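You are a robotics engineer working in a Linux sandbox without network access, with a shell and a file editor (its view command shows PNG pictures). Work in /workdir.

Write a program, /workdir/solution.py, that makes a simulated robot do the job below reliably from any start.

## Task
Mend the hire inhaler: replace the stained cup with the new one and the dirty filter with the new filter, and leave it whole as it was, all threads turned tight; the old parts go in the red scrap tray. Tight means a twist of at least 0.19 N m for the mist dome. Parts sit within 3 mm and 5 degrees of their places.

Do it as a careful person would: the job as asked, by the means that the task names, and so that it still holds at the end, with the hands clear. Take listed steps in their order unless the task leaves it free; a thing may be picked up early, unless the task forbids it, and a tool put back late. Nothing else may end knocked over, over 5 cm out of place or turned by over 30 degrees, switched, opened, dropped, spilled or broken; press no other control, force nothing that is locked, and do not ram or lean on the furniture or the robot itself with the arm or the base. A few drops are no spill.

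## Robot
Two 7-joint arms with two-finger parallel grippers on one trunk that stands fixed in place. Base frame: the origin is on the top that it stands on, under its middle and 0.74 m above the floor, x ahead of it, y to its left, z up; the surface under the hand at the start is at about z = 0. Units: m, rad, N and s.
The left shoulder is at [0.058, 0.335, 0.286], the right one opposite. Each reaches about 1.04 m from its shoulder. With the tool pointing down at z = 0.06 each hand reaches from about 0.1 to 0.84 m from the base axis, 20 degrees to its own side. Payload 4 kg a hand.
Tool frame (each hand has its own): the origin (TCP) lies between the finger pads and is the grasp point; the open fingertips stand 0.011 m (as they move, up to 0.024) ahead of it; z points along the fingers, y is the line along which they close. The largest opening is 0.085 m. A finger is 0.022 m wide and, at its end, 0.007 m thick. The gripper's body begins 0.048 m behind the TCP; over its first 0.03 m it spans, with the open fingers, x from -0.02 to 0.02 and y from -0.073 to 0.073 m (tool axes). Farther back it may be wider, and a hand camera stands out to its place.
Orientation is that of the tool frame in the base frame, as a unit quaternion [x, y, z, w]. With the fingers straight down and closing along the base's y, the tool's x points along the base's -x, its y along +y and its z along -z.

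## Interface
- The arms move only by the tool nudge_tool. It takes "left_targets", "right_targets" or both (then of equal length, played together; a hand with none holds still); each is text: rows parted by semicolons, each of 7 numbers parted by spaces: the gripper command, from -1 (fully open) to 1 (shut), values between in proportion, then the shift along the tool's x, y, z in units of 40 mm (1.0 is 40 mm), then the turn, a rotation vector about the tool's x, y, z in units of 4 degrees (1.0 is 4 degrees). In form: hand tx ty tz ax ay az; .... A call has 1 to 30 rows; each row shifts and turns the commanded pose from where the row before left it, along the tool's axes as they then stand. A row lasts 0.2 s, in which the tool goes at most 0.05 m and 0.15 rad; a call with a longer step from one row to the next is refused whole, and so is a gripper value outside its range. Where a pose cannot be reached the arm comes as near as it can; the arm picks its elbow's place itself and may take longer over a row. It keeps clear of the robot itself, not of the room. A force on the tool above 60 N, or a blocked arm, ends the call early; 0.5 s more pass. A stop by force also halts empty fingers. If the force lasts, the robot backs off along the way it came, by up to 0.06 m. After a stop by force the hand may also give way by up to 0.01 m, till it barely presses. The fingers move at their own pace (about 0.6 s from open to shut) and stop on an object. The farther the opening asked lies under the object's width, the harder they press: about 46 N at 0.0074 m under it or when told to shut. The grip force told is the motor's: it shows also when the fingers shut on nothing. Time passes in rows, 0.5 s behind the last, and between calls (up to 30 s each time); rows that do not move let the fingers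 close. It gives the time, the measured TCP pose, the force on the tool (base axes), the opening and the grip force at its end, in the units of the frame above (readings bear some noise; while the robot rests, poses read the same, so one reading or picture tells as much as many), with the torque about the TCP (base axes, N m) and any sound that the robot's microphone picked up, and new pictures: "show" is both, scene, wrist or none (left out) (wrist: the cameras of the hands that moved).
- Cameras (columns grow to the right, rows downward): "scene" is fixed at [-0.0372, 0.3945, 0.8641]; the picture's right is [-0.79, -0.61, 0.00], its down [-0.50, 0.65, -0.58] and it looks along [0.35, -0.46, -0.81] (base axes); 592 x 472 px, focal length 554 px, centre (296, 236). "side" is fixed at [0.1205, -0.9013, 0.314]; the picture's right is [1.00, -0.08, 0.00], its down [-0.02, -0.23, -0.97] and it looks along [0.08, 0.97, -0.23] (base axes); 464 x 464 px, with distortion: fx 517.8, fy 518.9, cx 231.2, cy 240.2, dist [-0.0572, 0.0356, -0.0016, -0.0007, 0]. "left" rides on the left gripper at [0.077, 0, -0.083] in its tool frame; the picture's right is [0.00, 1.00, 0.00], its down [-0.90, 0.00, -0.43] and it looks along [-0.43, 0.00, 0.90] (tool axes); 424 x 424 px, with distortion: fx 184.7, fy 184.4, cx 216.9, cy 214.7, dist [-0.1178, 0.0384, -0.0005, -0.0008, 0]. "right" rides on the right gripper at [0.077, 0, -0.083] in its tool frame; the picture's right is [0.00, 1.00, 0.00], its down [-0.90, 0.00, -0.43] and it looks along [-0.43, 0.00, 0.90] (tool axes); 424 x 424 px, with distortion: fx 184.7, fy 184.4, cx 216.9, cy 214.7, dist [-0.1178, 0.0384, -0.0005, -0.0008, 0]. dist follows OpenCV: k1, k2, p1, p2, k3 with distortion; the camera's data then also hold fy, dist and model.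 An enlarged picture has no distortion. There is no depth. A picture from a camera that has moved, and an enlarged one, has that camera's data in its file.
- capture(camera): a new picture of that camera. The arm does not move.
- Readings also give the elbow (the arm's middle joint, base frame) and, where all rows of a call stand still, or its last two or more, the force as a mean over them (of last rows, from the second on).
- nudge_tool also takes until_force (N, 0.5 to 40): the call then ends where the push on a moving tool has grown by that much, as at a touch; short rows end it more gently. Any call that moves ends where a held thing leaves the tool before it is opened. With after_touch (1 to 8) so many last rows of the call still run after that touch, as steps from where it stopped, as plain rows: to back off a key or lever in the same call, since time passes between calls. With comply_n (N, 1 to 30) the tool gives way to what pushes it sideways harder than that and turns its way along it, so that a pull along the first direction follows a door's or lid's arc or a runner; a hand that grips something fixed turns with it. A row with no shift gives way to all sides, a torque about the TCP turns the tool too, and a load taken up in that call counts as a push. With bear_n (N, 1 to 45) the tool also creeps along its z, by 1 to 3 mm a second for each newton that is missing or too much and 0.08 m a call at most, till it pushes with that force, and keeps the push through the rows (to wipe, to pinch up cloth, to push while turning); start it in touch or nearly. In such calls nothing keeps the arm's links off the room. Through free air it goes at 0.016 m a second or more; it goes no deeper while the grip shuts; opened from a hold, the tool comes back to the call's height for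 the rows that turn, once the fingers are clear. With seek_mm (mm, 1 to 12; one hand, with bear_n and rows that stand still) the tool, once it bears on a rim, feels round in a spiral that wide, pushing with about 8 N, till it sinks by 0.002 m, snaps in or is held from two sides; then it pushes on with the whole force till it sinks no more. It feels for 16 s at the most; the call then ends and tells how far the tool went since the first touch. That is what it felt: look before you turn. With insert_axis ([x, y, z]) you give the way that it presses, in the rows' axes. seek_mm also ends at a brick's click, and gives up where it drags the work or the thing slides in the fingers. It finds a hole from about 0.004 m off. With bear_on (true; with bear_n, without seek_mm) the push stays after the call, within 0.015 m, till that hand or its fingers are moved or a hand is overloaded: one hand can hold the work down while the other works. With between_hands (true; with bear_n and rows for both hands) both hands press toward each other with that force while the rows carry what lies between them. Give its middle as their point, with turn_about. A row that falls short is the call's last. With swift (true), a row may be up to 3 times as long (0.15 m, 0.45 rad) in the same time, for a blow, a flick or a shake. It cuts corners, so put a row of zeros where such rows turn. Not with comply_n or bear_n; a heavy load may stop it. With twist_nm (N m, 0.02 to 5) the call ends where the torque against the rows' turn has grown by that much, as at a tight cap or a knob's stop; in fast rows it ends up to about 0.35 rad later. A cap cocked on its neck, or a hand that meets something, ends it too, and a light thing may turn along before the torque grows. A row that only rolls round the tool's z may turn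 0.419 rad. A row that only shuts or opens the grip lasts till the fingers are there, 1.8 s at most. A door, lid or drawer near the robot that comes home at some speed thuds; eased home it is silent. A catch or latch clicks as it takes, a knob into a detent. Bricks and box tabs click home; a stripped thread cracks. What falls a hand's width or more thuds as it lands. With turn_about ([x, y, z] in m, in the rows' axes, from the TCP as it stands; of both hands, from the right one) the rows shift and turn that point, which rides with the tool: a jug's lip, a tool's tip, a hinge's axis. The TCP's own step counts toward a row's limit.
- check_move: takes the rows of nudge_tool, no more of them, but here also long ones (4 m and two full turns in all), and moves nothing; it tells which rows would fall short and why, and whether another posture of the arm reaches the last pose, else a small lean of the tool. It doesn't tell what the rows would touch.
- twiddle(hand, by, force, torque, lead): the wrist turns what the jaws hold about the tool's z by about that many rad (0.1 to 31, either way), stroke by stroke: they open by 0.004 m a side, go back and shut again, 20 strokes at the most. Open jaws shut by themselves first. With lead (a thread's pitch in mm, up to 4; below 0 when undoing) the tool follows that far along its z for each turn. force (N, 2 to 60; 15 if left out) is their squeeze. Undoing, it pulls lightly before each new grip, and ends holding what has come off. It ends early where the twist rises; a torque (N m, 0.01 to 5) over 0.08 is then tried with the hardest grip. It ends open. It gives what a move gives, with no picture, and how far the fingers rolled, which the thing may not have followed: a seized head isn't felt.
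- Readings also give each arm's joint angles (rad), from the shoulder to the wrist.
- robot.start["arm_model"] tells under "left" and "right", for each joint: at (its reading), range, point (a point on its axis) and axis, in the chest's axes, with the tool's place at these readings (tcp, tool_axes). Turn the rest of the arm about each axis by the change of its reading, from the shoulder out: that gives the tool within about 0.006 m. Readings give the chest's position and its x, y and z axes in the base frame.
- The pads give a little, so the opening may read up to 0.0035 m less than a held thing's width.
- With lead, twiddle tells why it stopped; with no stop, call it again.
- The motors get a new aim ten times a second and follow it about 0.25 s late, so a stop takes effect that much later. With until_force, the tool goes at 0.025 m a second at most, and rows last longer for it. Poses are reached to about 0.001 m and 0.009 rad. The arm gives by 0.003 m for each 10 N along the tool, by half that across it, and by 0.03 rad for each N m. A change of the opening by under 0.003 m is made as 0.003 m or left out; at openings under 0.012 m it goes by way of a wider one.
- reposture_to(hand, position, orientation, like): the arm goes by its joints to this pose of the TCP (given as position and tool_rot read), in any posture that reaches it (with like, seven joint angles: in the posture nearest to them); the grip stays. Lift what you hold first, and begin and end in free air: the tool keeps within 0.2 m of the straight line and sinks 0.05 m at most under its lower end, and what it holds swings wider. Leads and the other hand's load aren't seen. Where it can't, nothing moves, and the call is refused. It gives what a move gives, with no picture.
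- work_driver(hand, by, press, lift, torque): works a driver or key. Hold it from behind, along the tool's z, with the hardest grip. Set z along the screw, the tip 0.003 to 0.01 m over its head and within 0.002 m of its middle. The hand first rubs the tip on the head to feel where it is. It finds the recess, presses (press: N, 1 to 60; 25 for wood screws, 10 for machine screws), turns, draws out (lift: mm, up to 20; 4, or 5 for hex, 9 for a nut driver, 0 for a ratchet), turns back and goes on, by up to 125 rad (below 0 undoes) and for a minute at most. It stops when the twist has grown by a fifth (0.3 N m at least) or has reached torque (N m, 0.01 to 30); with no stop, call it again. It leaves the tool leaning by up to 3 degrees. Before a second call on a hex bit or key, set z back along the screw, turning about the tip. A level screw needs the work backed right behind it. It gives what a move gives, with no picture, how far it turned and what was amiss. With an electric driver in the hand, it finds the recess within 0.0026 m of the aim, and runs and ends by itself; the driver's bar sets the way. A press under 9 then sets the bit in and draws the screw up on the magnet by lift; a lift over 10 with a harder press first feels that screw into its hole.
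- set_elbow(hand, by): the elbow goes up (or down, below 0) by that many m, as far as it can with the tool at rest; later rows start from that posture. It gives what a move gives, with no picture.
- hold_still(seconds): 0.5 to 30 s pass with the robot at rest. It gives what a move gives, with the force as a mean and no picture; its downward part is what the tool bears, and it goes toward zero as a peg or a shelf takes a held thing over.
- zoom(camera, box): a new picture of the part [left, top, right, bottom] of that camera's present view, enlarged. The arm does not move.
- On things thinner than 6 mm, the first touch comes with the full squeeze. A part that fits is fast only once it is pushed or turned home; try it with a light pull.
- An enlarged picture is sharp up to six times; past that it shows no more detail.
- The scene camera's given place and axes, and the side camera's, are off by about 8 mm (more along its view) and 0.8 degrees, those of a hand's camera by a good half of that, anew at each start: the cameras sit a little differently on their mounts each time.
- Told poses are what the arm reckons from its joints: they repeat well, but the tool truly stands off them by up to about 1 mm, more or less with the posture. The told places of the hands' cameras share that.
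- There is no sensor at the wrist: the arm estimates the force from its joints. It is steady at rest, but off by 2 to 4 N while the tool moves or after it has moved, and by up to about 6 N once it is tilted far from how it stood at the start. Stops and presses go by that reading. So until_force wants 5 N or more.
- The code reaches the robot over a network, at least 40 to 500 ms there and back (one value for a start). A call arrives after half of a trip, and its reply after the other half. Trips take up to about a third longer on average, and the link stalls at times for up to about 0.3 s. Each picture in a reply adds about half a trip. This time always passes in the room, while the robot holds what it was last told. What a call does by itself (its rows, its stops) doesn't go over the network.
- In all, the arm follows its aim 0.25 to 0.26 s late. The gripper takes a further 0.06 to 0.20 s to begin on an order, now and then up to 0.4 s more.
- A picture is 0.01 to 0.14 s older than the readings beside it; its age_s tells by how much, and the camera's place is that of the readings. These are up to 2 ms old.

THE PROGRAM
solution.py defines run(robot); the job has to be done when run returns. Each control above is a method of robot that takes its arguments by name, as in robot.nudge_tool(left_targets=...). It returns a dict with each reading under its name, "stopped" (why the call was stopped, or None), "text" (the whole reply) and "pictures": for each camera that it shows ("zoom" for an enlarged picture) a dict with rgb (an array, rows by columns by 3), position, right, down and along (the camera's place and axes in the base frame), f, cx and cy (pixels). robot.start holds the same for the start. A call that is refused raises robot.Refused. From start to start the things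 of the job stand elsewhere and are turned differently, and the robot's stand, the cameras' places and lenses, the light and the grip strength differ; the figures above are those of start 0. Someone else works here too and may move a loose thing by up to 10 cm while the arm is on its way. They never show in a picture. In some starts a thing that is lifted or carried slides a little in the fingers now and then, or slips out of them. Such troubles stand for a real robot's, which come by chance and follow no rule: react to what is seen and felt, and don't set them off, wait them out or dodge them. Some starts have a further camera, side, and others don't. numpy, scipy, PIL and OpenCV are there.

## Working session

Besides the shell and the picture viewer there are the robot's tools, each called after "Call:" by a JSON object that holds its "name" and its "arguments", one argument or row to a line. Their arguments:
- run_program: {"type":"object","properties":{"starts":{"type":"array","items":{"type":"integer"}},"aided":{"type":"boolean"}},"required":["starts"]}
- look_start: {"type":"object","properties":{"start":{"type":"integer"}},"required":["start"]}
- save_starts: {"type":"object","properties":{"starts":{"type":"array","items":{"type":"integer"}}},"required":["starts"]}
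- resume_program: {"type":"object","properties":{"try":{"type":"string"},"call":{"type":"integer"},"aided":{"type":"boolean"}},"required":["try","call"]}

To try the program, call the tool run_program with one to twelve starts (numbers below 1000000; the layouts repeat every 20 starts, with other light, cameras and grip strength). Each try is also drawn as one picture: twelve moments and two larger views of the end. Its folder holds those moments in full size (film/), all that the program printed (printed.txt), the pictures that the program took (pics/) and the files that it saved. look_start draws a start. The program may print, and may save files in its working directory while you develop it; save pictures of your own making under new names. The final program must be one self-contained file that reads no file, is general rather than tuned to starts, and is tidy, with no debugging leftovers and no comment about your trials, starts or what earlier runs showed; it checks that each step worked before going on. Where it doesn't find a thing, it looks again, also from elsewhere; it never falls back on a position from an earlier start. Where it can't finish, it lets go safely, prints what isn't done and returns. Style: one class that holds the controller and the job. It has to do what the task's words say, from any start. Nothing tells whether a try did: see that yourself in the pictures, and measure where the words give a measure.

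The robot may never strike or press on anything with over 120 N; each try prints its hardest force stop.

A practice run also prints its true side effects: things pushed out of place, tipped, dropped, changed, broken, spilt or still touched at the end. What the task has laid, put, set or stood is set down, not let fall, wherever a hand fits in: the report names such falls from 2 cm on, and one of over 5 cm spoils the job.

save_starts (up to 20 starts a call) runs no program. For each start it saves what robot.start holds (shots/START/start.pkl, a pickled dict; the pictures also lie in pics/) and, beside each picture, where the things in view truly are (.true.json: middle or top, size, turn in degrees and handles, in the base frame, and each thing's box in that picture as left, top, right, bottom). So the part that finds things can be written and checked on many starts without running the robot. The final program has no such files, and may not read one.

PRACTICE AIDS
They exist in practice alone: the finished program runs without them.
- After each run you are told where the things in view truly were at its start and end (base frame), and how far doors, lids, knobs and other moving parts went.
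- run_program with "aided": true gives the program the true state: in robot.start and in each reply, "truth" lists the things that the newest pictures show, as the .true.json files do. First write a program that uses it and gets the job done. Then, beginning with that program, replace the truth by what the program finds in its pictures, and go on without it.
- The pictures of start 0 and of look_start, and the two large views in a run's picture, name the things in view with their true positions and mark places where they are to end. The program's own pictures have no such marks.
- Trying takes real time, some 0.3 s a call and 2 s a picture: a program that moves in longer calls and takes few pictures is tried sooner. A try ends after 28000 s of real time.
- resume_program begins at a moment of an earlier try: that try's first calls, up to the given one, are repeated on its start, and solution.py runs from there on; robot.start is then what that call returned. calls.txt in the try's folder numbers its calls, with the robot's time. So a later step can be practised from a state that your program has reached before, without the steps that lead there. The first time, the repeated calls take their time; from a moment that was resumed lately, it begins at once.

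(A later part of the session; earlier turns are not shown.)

Call:
{"name": "run_program", "arguments": {
  "starts": [156,157,158,159,160,161,162,163,164,165,166,167]
}}

```text
start 156: the program ran to its end; ended at 572 s after 375 calls; force stops 0; side effects: none; picture: runs/037_start156/film.png
truly, at the start (base frame, m): new cup middle [0.304, 0.248, 0.019], turned -126.0 degrees; new filter middle [0.236, 0.146, 0.014], turned 84.0 degrees; mist dome middle [0.401, -0.059, 0.09], turned -83.0 degrees; mouthpiece middle [0.401, -0.059, 0.126], turned -83.0 degrees; filter cap middle [0.415, -0.163, 0.071], turned -83.0 degrees; stained cup middle [0.401, -0.059, 0.071], turned -83.0 degrees; red scrap tray top [0.285, -0.321, 0.004], turned -81.0 degrees; leaflet middle [0.604, 0.036, 0.133], turned -76.0 degrees; hire inhaler middle [0.402, -0.104, 0.037], turned -83.0 degrees; sea salt spray box middle [0.633, 0.344, 0.075], turned -87.0 degrees; scrap tray middle [0.285, -0.321, 0.014], turned -81.0 degrees; sea salt spray box middle [0.616, 0.428, 0.075], turned -80.0 degrees
truly, at the end (base frame, m): new cup middle [0.402, -0.058, 0.071], turned -156.0 degrees; new filter middle [0.415, -0.163, 0.066], turned 45.0 degrees; mist dome middle [0.402, -0.058, 0.09], turned 176.0 degrees; mouthpiece middle [0.402, -0.058, 0.126], turned 176.0 degrees; filter cap middle [0.415, -0.163, 0.071], turned -6.0 degrees; stained cup middle [0.281, -0.3, 0.023], turned -75.0 degrees; dirty filter middle [0.288, -0.34, 0.018], turned 166.0 degrees; red scrap tray top [0.285, -0.321, 0.004], turned -81.0 degrees; leaflet middle [0.475, 0.734, 0.133], turned -173.0 degrees; sea salt spray box middle [0.616, 0.428, 0.075], turned -80.0 degrees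; sea salt spray box middle [0.633, 0.344, 0.075], turned -87.0 degrees; wash bottle middle [0.728, -0.516, 0.105], turned -108.0 degrees; scrap tray middle [0.285, -0.321, 0.014], turned -81.0 degrees
The mist dome took a twist of 0.85 N m.
The inhaler is mended.

start 157: the program ran to its end; ended at 587 s after 382 calls; force stops 0; side effects: none; picture: runs/037_start157/film.png
truly, at the start (base frame, m): new cup middle [0.318, 0.281, 0.019], turned -149.0 degrees; new filter middle [0.4, 0.254, 0.014], turned 51.0 degrees; mist dome middle [0.316, 0.149, 0.09], turned -83.0 degrees; mouthpiece middle [0.316, 0.149, 0.126], turned -83.0 degrees; filter cap middle [0.329, 0.045, 0.071], turned -83.0 degrees; stained cup middle [0.316, 0.149, 0.071], turned -83.0 degrees; red scrap tray top [0.297, -0.204, 0.004], turned -115.0 degrees; sea salt spray box middle [0.548, 0.551, 0.075], turned -87.0 degrees; leaflet middle [0.559, 0.13, 0.133], turned -83.0 degrees; sea salt spray box middle [0.531, 0.635, 0.075], turned -80.0 degrees; scrap tray middle [0.297, -0.204, 0.014], turned -115.0 degrees; hire inhaler middle [0.316, 0.104, 0.037], turned -83.0 degrees; wash bottle middle [0.64, -0.31, 0.105], turned -108.0 degrees
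truly, at the end (base frame, m): new cup middle [0.316, 0.149, 0.071], turned -159.0 degrees; new filter middle [0.329, 0.045, 0.066], turned -29.0 degrees; mist dome middle [0.316, 0.149, 0.09], turned 147.0 degrees; mouthpiece middle [0.316, 0.149, 0.126], turned 147.0 degrees; filter cap middle [0.329, 0.045, 0.071], turned 59.0 degrees; stained cup middle [0.312, -0.18, 0.023], turned -123.0 degrees; dirty filter middle [0.287, -0.225, 0.018], turned -73.0 degrees; red scrap tray top [0.297, -0.204, 0.004], turned -115.0 degrees; sea salt spray box middle [0.548, 0.551, 0.075], turned -87.0 degrees; sea salt spray box middle [0.531, 0.635, 0.075], turned -80.0 degrees; box of nitrile gloves middle [0.671, -0.633, 0.033], turned -79.0 degrees; wash bottle middle [0.64, -0.31, 0.105], turned -108.0 degrees; pouring frame middle [0.444, -0.823, 0.005], turned -85.0 degrees; tip plate middle [0.354, -0.834, 0.007], turned -80.0 degrees
The mist dome took a twist of 0.91 N m.
The inhaler is mended.

start 158: the program ran to its end; ended at 619 s after 375 calls; force stops 0; side effects: none; picture: runs/037_start158/film.png
truly, at the start (base frame, m): new cup middle [0.104, 0.084, 0.019], turned -69.0 degrees; new filter middle [0.237, 0.229, 0.014], turned -169.0 degrees; mist dome middle [0.293, 0.054, 0.09], turned -77.0 degrees; mouthpiece middle [0.293, 0.054, 0.126], turned -77.0 degrees; filter cap middle [0.318, -0.048, 0.071], turned -77.0 degrees; stained cup middle [0.293, 0.054, 0.071], turned -77.0 degrees; red scrap tray top [0.436, -0.227, 0.004], turned -75.0 degrees; leaflet middle [0.505, 0.11, 0.133], turned -76.0 degrees; scrap tray middle [0.436, -0.227, 0.014], turned -75.0 degrees; hire inhaler middle [0.299, 0.009, 0.037],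 turned -77.0 degrees; sea salt spray box middle [0.481, 0.479, 0.075], turned -81.0 degrees; wash bottle middle [0.666, -0.367, 0.105], turned -102.0 degrees
truly, at the end (base frame, m): new cup middle [0.293, 0.054, 0.071], turned -100.0 degrees; new filter middle [0.318, -0.048, 0.066], turned 172.0 degrees; mist dome middle [0.293, 0.054, 0.09], turned -161.0 degrees; mouthpiece middle [0.293, 0.054, 0.126], turned -161.0 degrees; filter cap middle [0.318, -0.048, 0.071], turned 23.0 degrees; stained cup middle [0.432, -0.202, 0.023], turned -176.0 degrees; dirty filter middle [0.44, -0.251, 0.018], turned -27.0 degrees; red scrap tray top [0.436, -0.227, 0.004], turned -75.0 degrees; sea salt spray box middle [0.455, 0.56, 0.075], turned -74.0 degrees; sea salt spray box middle [0.481, 0.479, 0.075], turned -81.0 degrees; wash bottle middle [0.666, -0.367, 0.105], turned -102.0 degrees; leaflet middle [0.283, 0.849, 0.133], turned -167.0 degrees
The mist dome took a twist of 0.61 N m.
The inhaler is mended.

start 159: the program ran to its end; ended at 678 s after 374 calls; force stops 0; side effects: none; picture: runs/037_start159/film.png
truly, at the start (base frame, m): new cup middle [0.324, 0.218, 0.019], turned -11.0 degrees; new filter middle [0.353, 0.058, 0.014], turned 44.0 degrees; mist dome middle [0.395, -0.035, 0.09], turned -90.0 degrees; mouthpiece middle [0.395, -0.035, 0.126], turned -90.0 degrees; filter cap middle [0.394, -0.14, 0.071], turned -90.0 degrees; stained cup middle [0.395, -0.035, 0.071], turned -90.0 degrees; red scrap tray top [0.307, -0.306, 0.004], turned -92.0 degrees; leaflet middle [0.577, 0.05, 0.133], turned -88.0 degrees; scrap tray middle [0.307, -0.306, 0.014], turned -92.0 degrees; hire inhaler middle [0.389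, -0.08, 0.037], turned -90.0 degrees; sea salt spray box middle [0.679, 0.333, 0.075], turned -94.0 degrees; wash bottle middle [0.655, -0.533, 0.105], turned -115.0 degrees; sea salt spray box middle [0.673, 0.418, 0.075], turned -87.0 degrees
truly, at the end (base frame, m): new cup middle [0.395, -0.035, 0.071], turned -31.0 degrees; new filter middle [0.394, -0.14, 0.066], turned -17.0 degrees; mist dome middle [0.395, -0.035, 0.09], turned 131.0 degrees; mouthpiece middle [0.395, -0.035, 0.126], turned 131.0 degrees; filter cap middle [0.394, -0.14, 0.071], turned 0.0 degrees; stained cup middle [0.312, -0.284, 0.023], turned -171.0 degrees; dirty filter middle [0.309, -0.335, 0.018], turned 150.0 degrees; red scrap tray top [0.307, -0.306, 0.004], turned -92.0 degrees; wash bottle middle [0.655, -0.533, 0.105], turned -115.0 degrees; leaflet middle [0.576, 0.74, 0.133], turned 180.0 degrees; sea salt spray box middle [0.673, 0.418, 0.075], turned -87.0 degrees; box of nitrile gloves middle [0.145, 0.632, 0.033], turned 174.0 degrees; scrap tray middle [0.307, -0.306, 0.014], turned -92.0 degrees; sea salt spray box middle [0.679, 0.333, 0.075], turned -94.0 degrees
The mist dome took a twist of 0.69 N m.
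The inhaler is mended.

start 160: the program ran to its end; ended at 656 s after 384 calls; force stops 0; side effects: none; picture: runs/037_start160/film.png
truly, at the start (base frame, m): new cup middle [0.133, 0.054, 0.019], turned 51.0 degrees; new filter middle [0.28, 0.274, 0.014], turned -17.0 degrees; mist dome middle [0.312, 0.062, 0.09], turned -80.0 degrees; mouthpiece middle [0.312, 0.062, 0.126], turned -80.0 degrees; filter cap middle [0.331, -0.041, 0.071], turned -80.0 degrees; stained cup middle [0.312, 0.062, 0.071], turned -80.0 degrees; red scrap tray top [0.246, -0.308, 0.004], turned -49.0 degrees; leaflet middle [0.513, 0.137, 0.133], turned -88.0 degrees; sea salt spray box middle [0.524, 0.475, 0.075], turned -84.0 degrees; hire inhaler middle [0.315, 0.017, 0.037], turned -80.0 degrees; sea salt spray box middle [0.503, 0.558, 0.075], turned -77.0 degrees; scrap tray middle [0.246, -0.308, 0.014], turned -49.0 degrees; wash bottle middle [0.66, -0.38, 0.105], turned -105.0 degrees
truly, at the end (base frame, m): new cup middle [0.313, 0.063, 0.071], turned 44.0 degrees; new filter middle [0.331, -0.042, 0.066], turned -36.0 degrees; mist dome middle [0.313, 0.062, 0.09], turned -169.0 degrees; mouthpiece middle [0.313, 0.062, 0.126], turned -169.0 degrees; filter cap middle [0.331, -0.041, 0.071], turned 20.0 degrees; stained cup middle [0.234, -0.296, 0.023], turned -40.0 degrees; dirty filter middle [0.269, -0.333, 0.018], turned -80.0 degrees; red scrap tray top [0.246, -0.309, 0.004], turned -49.0 degrees; sea salt spray box middle [0.503, 0.558, 0.075], turned -77.0 degrees; sea salt spray box middle [0.524, 0.475, 0.075], turned -84.0 degrees; wash bottle middle [0.66, -0.38, 0.105], turned -105.0 degrees; leaflet middle [0.349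, 0.857, 0.133], turned -170.0 degrees; scrap tray middle [0.246, -0.309, 0.014], turned -49.0 degrees; box of nitrile gloves middle [0.707, -0.701, 0.033], turned -76.0 degrees
The mist dome took a twist of 0.87 N m.
The inhaler is mended.

start 161: the program ran to its end; ended at 609 s after 374 calls; force stops 0; side effects: none; picture: runs/037_start161/film.png
truly, at the start (base frame, m): new cup middle [0.159, 0.318, 0.019], turned 54.0 degrees; new filter middle [0.35, 0.206, 0.014], turned -47.0 degrees; mist dome middle [0.331, 0.111, 0.09], turned -90.0 degrees; mouthpiece middle [0.331, 0.111, 0.126], turned -90.0 degrees; filter cap middle [0.331, 0.006, 0.071], turned -90.0 degrees; stained cup middle [0.331, 0.111, 0.071], turned -90.0 degrees; red scrap tray top [0.225, -0.201, 0.004], turned -58.0 degrees; hire inhaler middle [0.326, 0.066, 0.037], turned -90.0 degrees; leaflet middle [0.561, 0.208, 0.133], turned -92.0 degrees; scrap tray middle [0.225, -0.201, 0.014], turned -58.0 degrees; sea salt spray box middle [0.611, 0.482, 0.075], turned -94.0 degrees
truly, at the end (base frame, m): new cup middle [0.331, 0.112, 0.071], turned 154.0 degrees; new filter middle [0.331, 0.006, 0.066], turned 173.0 degrees; mist dome middle [0.331, 0.111, 0.09], turned -176.0 degrees; mouthpiece middle [0.331, 0.111, 0.126], turned -176.0 degrees; filter cap middle [0.331, 0.006, 0.071], turned 10.0 degrees; stained cup middle [0.207, -0.175, 0.023], turned -139.0 degrees; dirty filter middle [0.235, -0.226, 0.018], turned -110.0 degrees; red scrap tray top [0.225, -0.201, 0.004], turned -58.0 degrees; sea salt spray box middle [0.604, 0.567, 0.075], turned -87.0 degrees; sea salt spray box middle [0.611, 0.482, 0.075], turned -94.0 degrees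; wash bottle middle [0.597, -0.384, 0.105], turned -115.0 degrees; box of nitrile gloves middle [0.588, -0.708, 0.033], turned -86.0 degrees; leaflet middle [0.503, 0.888, 0.133], turned -180.0 degrees; leaflet middle [0.561, 0.208, 0.133], turned -92.0 degrees
The mist dome took a twist of 0.90 N m.
The inhaler is mended.

start 162: the program ran to its end; ended at 597 s after 380 calls; force stops 0; side effects: none; picture: runs/037_start162/film.png
truly, at the start (base frame, m): new cup middle [0.281, 0.27, 0.019], turned 178.0 degrees; new filter middle [0.257, 0.325, 0.014], turned 113.0 degrees; mist dome middle [0.281, 0.108, 0.09], turned -78.0 degrees; mouthpiece middle [0.281, 0.108, 0.126], turned -78.0 degrees; filter cap middle [0.302, 0.005, 0.071], turned -78.0 degrees; stained cup middle [0.281, 0.108, 0.071], turned -78.0 degrees; red scrap tray top [0.196, -0.203, 0.004], turned -46.0 degrees; sea salt spray box middle [0.483, 0.527, 0.075], turned -82.0 degrees; sea salt spray box middle [0.46, 0.609, 0.075], turned -75.0 degrees; leaflet middle [0.507, 0.169, 0.133], turned -78.0 degrees; hire inhaler middle [0.285, 0.063, 0.037], turned -78.0 degrees; scrap tray middle [0.196, -0.203, 0.014], turned -46.0 degrees
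truly, at the end (base frame, m): new cup middle [0.281, 0.108, 0.071], turned 167.0 degrees; new filter middle [0.302, 0.005, 0.066], turned 63.0 degrees; mist dome middle [0.281, 0.108, 0.09], turned -159.0 degrees; mouthpiece middle [0.281, 0.108, 0.126], turned -159.0 degrees; filter cap middle [0.302, 0.005, 0.071], turned 47.0 degrees; stained cup middle [0.218, -0.221, 0.023], turned -109.0 degrees; dirty filter middle [0.182, -0.188, 0.018], turned -68.0 degrees; red scrap tray top [0.196, -0.203, 0.004], turned -46.0 degrees; sea salt spray box middle [0.483, 0.527, 0.075], turned -82.0 degrees; sea salt spray box middle [0.46, 0.609, 0.075], turned -75.0 degrees; wash bottle middle [0.639, -0.325, 0.105], turned -103.0 degrees; box of nitrile gloves middle [0.694, -0.645, 0.033], turned -74.0 degrees
The mist dome took a twist of 1.12 N m.
The inhaler is mended.

start 163: the program ran to its end; ended at 624 s after 391 calls; force stops 0; side effects: none; picture: runs/037_start163/film.png
truly, at the start (base frame, m): new cup middle [0.304, -0.007, 0.019], turned 163.0 degrees; new filter middle [0.079, 0.227, 0.014], turned 98.0 degrees; mist dome middle [0.207, 0.076, 0.09], turned -91.0 degrees; mouthpiece middle [0.207, 0.076, 0.126], turned -91.0 degrees; filter cap middle [0.206, -0.029, 0.071], turned -91.0 degrees; stained cup middle [0.207, 0.076, 0.071], turned -91.0 degrees; red scrap tray top [0.209, -0.269, 0.004], turned -108.0 degrees; leaflet middle [0.445, 0.069, 0.133], turned -92.0 degrees; sea salt spray box middle [0.495, 0.441, 0.075], turned -95.0 degrees; hire inhaler middle [0.202, 0.031, 0.037], turned -91.0 degrees; scrap tray middle [0.209, -0.269, 0.014], turned -108.0 degrees; wash bottle middle [0.463, -0.424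, 0.105], turned -116.0 degrees
truly, at the end (base frame, m): new cup middle [0.207, 0.075, 0.071], turned 63.0 degrees; new filter middle [0.206, -0.029, 0.066], turned -162.0 degrees; mist dome middle [0.208, 0.076, 0.09], turned -176.0 degrees; mouthpiece middle [0.208, 0.076, 0.126], turned -176.0 degrees; filter cap middle [0.206, -0.029, 0.071], turned 40.0 degrees; stained cup middle [0.22, -0.247, 0.023], turned 179.0 degrees; dirty filter middle [0.205, -0.297, 0.018], turned 39.0 degrees; red scrap tray top [0.209, -0.27, 0.004], turned -108.0 degrees; sea salt spray box middle [0.49, 0.526, 0.075], turned -88.0 degrees; wash bottle middle [0.463, -0.424, 0.105], turned -116.0 degrees; sea salt spray box middle [0.495, 0.441, 0.075], turned -95.0 degrees; box of nitrile gloves middle [0.448, -0.748, 0.033], turned -87.0 degrees; leaflet middle [0.396, 0.849, 0.133], turned 179.0 degrees
The mist dome took a twist of 0.65 N m.
The inhaler is mended.

start 164: the program ran to its end; ended at 561 s after 374 calls; force stops 0; side effects: none; picture: runs/037_start164/film.png
truly, at the start (base frame, m): new cup middle [0.409, 0.071, 0.019], turned -156.0 degrees; new filter middle [0.156, 0.012, 0.014], turned 79.0 degrees; mist dome middle [0.304, 0.099, 0.09], turned -81.0 degrees; mouthpiece middle [0.304, 0.099, 0.126], turned -81.0 degrees; filter cap middle [0.32, -0.004, 0.071], turned -81.0 degrees; stained cup middle [0.304, 0.099, 0.071], turned -81.0 degrees; red scrap tray top [0.333, -0.277, 0.004], turned -114.0 degrees; scrap tray middle [0.333, -0.277, 0.014], turned -114.0 degrees; leaflet middle [0.533, 0.15, 0.133], turned -81.0 degrees; hire inhaler middle [0.306, 0.054, 0.037], turned -81.0 degrees; wash bottle middle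 [0.641, -0.35, 0.105], turned -106.0 degrees
truly, at the end (base frame, m): new cup middle [0.304, 0.099, 0.071], turned -106.0 degrees; new filter middle [0.32, -0.005, 0.066], turned 69.0 degrees; mist dome middle [0.304, 0.099, 0.09], turned -164.0 degrees; mouthpiece middle [0.304, 0.099, 0.126], turned -164.0 degrees; filter cap middle [0.32, -0.004, 0.071], turned 60.0 degrees; stained cup middle [0.344, -0.252, 0.023], turned 168.0 degrees; dirty filter middle [0.325, -0.296, 0.018], turned -141.0 degrees; red scrap tray top [0.334, -0.278, 0.004], turned -114.0 degrees; sea salt spray box middle [0.506, 0.591, 0.075], turned -78.0 degrees; sea salt spray box middle [0.525, 0.508, 0.075], turned -85.0 degrees; wash bottle middle [0.641, -0.35, 0.105], turned -106.0 degrees; box of nitrile gloves middle [0.682, -0.672, 0.033], turned -77.0 degrees; scrap tray middle [0.334, -0.278, 0.014], turned -114.0 degrees; leaflet middle [0.358, 0.893, 0.133], turned -171.0 degrees
The mist dome took a twist of 1.01 N m.
The inhaler is mended.

start 165: the program ran to its end; ended at 551 s after 382 calls; force stops 0; side effects: none; picture: runs/037_start165/film.png
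truly, at the start (base frame, m): new cup middle [0.257, 0.345, 0.019], turned -111.0 degrees; new filter middle [0.125, 0.191, 0.014], turned 92.0 degrees; mist dome middle [0.334, 0.132, 0.09], turned -85.0 degrees; mouthpiece middle [0.334, 0.132, 0.126], turned -85.0 degrees; filter cap middle [0.344, 0.027, 0.071], turned -85.0 degrees; stained cup middle [0.334, 0.132, 0.071], turned -85.0 degrees; red scrap tray top [0.198, -0.209, 0.004], turned -99.0 degrees; leaflet middle [0.538, 0.223, 0.133], turned -85.0 degrees; hire inhaler middle [0.333, 0.086, 0.037], turned -85.0 degrees
truly, at the end (base frame, m): new cup middle [0.335, 0.132, 0.071], turned -121.0 degrees; new filter middle [0.344, 0.027, 0.066], turned 92.0 degrees; mist dome middle [0.335, 0.132, 0.09], turned 144.0 degrees; mouthpiece middle [0.335, 0.132, 0.126], turned 144.0 degrees; filter cap middle [0.344, 0.027, 0.071], turned 57.0 degrees; stained cup middle [0.206, -0.181, 0.023], turned -105.0 degrees; dirty filter middle [0.197, -0.235, 0.018], turned -115.0 degrees; red scrap tray top [0.198, -0.21, 0.004], turned -99.0 degrees; sea salt spray box middle [0.567, 0.61, 0.075], turned -82.0 degrees; sea salt spray box middle [0.58, 0.526, 0.075], turned -89.0 degrees; wash bottle middle [0.643, -0.338, 0.105], turned -110.0 degrees; box of nitrile gloves middle [0.662, -0.662, 0.033], turned -81.0 degrees; leaflet middle [0.538, 0.223, 0.133], turned -85.0 degrees; pouring frame middle [0.428, -0.844, 0.005], turned -87.0 degrees
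The mist dome took a twist of 0.72 N m.
The inhaler is mended.

start 166: the program ran to its end; ended at 693 s after 375 calls; force stops 0; side effects: none; picture: runs/037_start166/film.png
truly, at the start (base frame, m): new cup middle [0.236, 0.03, 0.019], turned -2.0 degrees; new filter middle [0.44, 0.249, 0.014], turned -70.0 degrees; mist dome middle [0.38, -0.033, 0.09], turned -92.0 degrees; mouthpiece middle [0.38, -0.033, 0.126], turned -92.0 degrees; filter cap middle [0.377, -0.138, 0.071], turned -92.0 degrees; stained cup middle [0.38, -0.033, 0.071], turned -92.0 degrees; red scrap tray top [0.253, -0.3, 0.004], turned -89.0 degrees; leaflet middle [0.583, -0.069, 0.133], turned -99.0 degrees; hire inhaler middle [0.373, -0.078, 0.037], turned -92.0 degrees; sea salt spray box middle [0.672, 0.328, 0.075], turned -96.0 degrees; scrap tray middle [0.253, -0.3, 0.014], turned -89.0 degrees; sea salt spray box middle [0.668, 0.414, 0.075], turned -89.0 degrees
truly, at the end (base frame, m): new cup middle [0.38, -0.033, 0.071], turned -22.0 degrees; new filter middle [0.377, -0.138, 0.066], turned -121.0 degrees; mist dome middle [0.38, -0.033, 0.09], turned -176.0 degrees; mouthpiece middle [0.38, -0.033, 0.126], turned -176.0 degrees; filter cap middle [0.377, -0.138, 0.071], turned 39.0 degrees; stained cup middle [0.251, -0.276, 0.023], turned -93.0 degrees; dirty filter middle [0.251, -0.324, 0.018], turned -119.0 degrees; red scrap tray top [0.253, -0.301, 0.004], turned -89.0 degrees; wash bottle middle [0.629, -0.537, 0.105], turned -117.0 degrees; leaflet middle [0.578, 0.738, 0.133], turned 178.0 degrees; sea salt spray box middle [0.668, 0.414, 0.075], turned -89.0 degrees; box of nitrile gloves middle [0.145, 0.639, 0.033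], turned 172.0 degrees; sea salt spray box middle [0.672, 0.328, 0.075], turned -96.0 degrees; scrap tray middle [0.253, -0.301, 0.014], turned -89.0 degrees
The mist dome took a twist of 0.62 N m.
The inhaler is mended.

start 167: the program ran to its end; ended at 572 s after 373 calls; force stops 0; side effects: none; picture: runs/037_start167/film.png
truly, at the start (base frame, m): new cup middle [0.322, 0.211, 0.019], turned 177.0 degrees; new filter middle [0.219, 0.026, 0.014], turned -50.0 degrees; mist dome middle [0.314, 0.074, 0.09], turned -75.0 degrees; mouthpiece middle [0.314, 0.074, 0.126], turned -75.0 degrees; filter cap middle [0.341, -0.028, 0.071], turned -75.0 degrees; stained cup middle [0.314, 0.074, 0.071], turned -75.0 degrees; red scrap tray top [0.37, -0.248, 0.004], turned -98.0 degrees; leaflet middle [0.55, 0.07, 0.133], turned -71.0 degrees; sea salt spray box middle [0.49, 0.503, 0.075], turned -79.0 degrees; scrap tray middle [0.37, -0.248, 0.014], turned -98.0 degrees; hire inhaler middle [0.32, 0.029, 0.037], turned -75.0 degrees; sea salt spray box middle [0.463, 0.584, 0.075], turned -72.0 degrees; wash bottle middle [0.697, -0.338, 0.105], turned -100.0 degrees
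truly, at the end (base frame, m): new cup middle [0.315, 0.075, 0.071], turned 177.0 degrees; new filter middle [0.342, -0.027, 0.066], turned 170.0 degrees; mist dome middle [0.314, 0.075, 0.09], turned 166.0 degrees; mouthpiece middle [0.314, 0.075, 0.126], turned 166.0 degrees; filter cap middle [0.342, -0.027, 0.071], turned 55.0 degrees; stained cup middle [0.366, -0.271, 0.023], turned -95.0 degrees; dirty filter middle [0.373, -0.22, 0.018], turned -44.0 degrees; red scrap tray top [0.37, -0.248, 0.004], turned -98.0 degrees; sea salt spray box middle [0.463, 0.584, 0.075], turned -72.0 degrees; sea salt spray box middle [0.49, 0.503, 0.075], turned -79.0 degrees; wash bottle middle [0.697, -0.338, 0.105], turned -100.0 degrees; leaflet middle [0.283, 0.869, 0.133], turned -165.0 degrees
The mist dome took a twist of 1.06 N m.
The inhaler is mended.
```

```bash
cd /workdir && ls runs/037_start167/film runs/037_start167/pics | tail -32; cmp solution.py runs/037_start167/solution.py && echo same; grep -nE "open\(|pickle|truth|imwrite|\.save|TODO|debug" solution.py; sed -n 1,30p solution.py
```

```text
335_zoom.json
335_zoom.png
339_zoom.json
339_zoom.png
347_zoom.json
347_zoom.png
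348_zoom.json
348_zoom.png
353_zoom.json
353_zoom.png
360_zoom.json
360_zoom.png
363_zoom.json
363_zoom.png
367_zoom.json
367_zoom.png
375_zoom.json
375_zoom.png
376_zoom.json
376_zoom.png
381_zoom.json
381_zoom.png
397_zoom.json
397_zoom.png
400_zoom.json
400_zoom.png
403_zoom.json
403_zoom.png
406_zoom.json
406_zoom.png
409_zoom.json
409_zoom.png
same
import re
from itertools import product
from types import SimpleNamespace as Record

import cv2
import numpy as np
from scipy import ndimage
from scipy.optimize import least_squares
from scipy.spatial.transform import Rotation

HANDS = ("left", "right")
OTHER = {"left": "right", "right": "left"}
SIDE = {"left": 1.0, "right": -1.0}
UP = np.array([0.0, 0.0, 1.0])

# The robot's build.
SHOULDER = {hand: np.array([0.06, 0.33 * SIDE[hand], 0.286]) for hand in HANDS}
UPPER_ARM, FOREARM, WRIST_TO_TCP = 0.421, 0.314, 0.3095
WIDEST = 0.085
CAMERA_AT = np.array([0.077, 0.0, -0.083])
GIVE = 0.0003
HANDY_SPOT = np.array([0.3, 0.0, 0.0])

# Changes of stance by which a route may leave its start or come to its end: plain lifts, then a spread of others.
DETOURS = np.vstack([np.outer([0, 0.02, 0.04, 0.06, 0.09, 0.12, 0.16, 0.2, 0.25], [0, 0, 0, 0, 1]),
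                     np.random.default_rng(0).uniform([-0.15, -0.4, -0.6, -0.25, 0], [0.15, 0.4, 0.6, 0.25, 0.25], (70, 5))
                     * np.linspace([0.3, 0.3, 0, 0, 1], 1, 70)])

# The inhaler's build. Its own x axis runs from the dome to the filter cap.
BODY_HALF = np.array([0.105, 0.065, 0.025])
```

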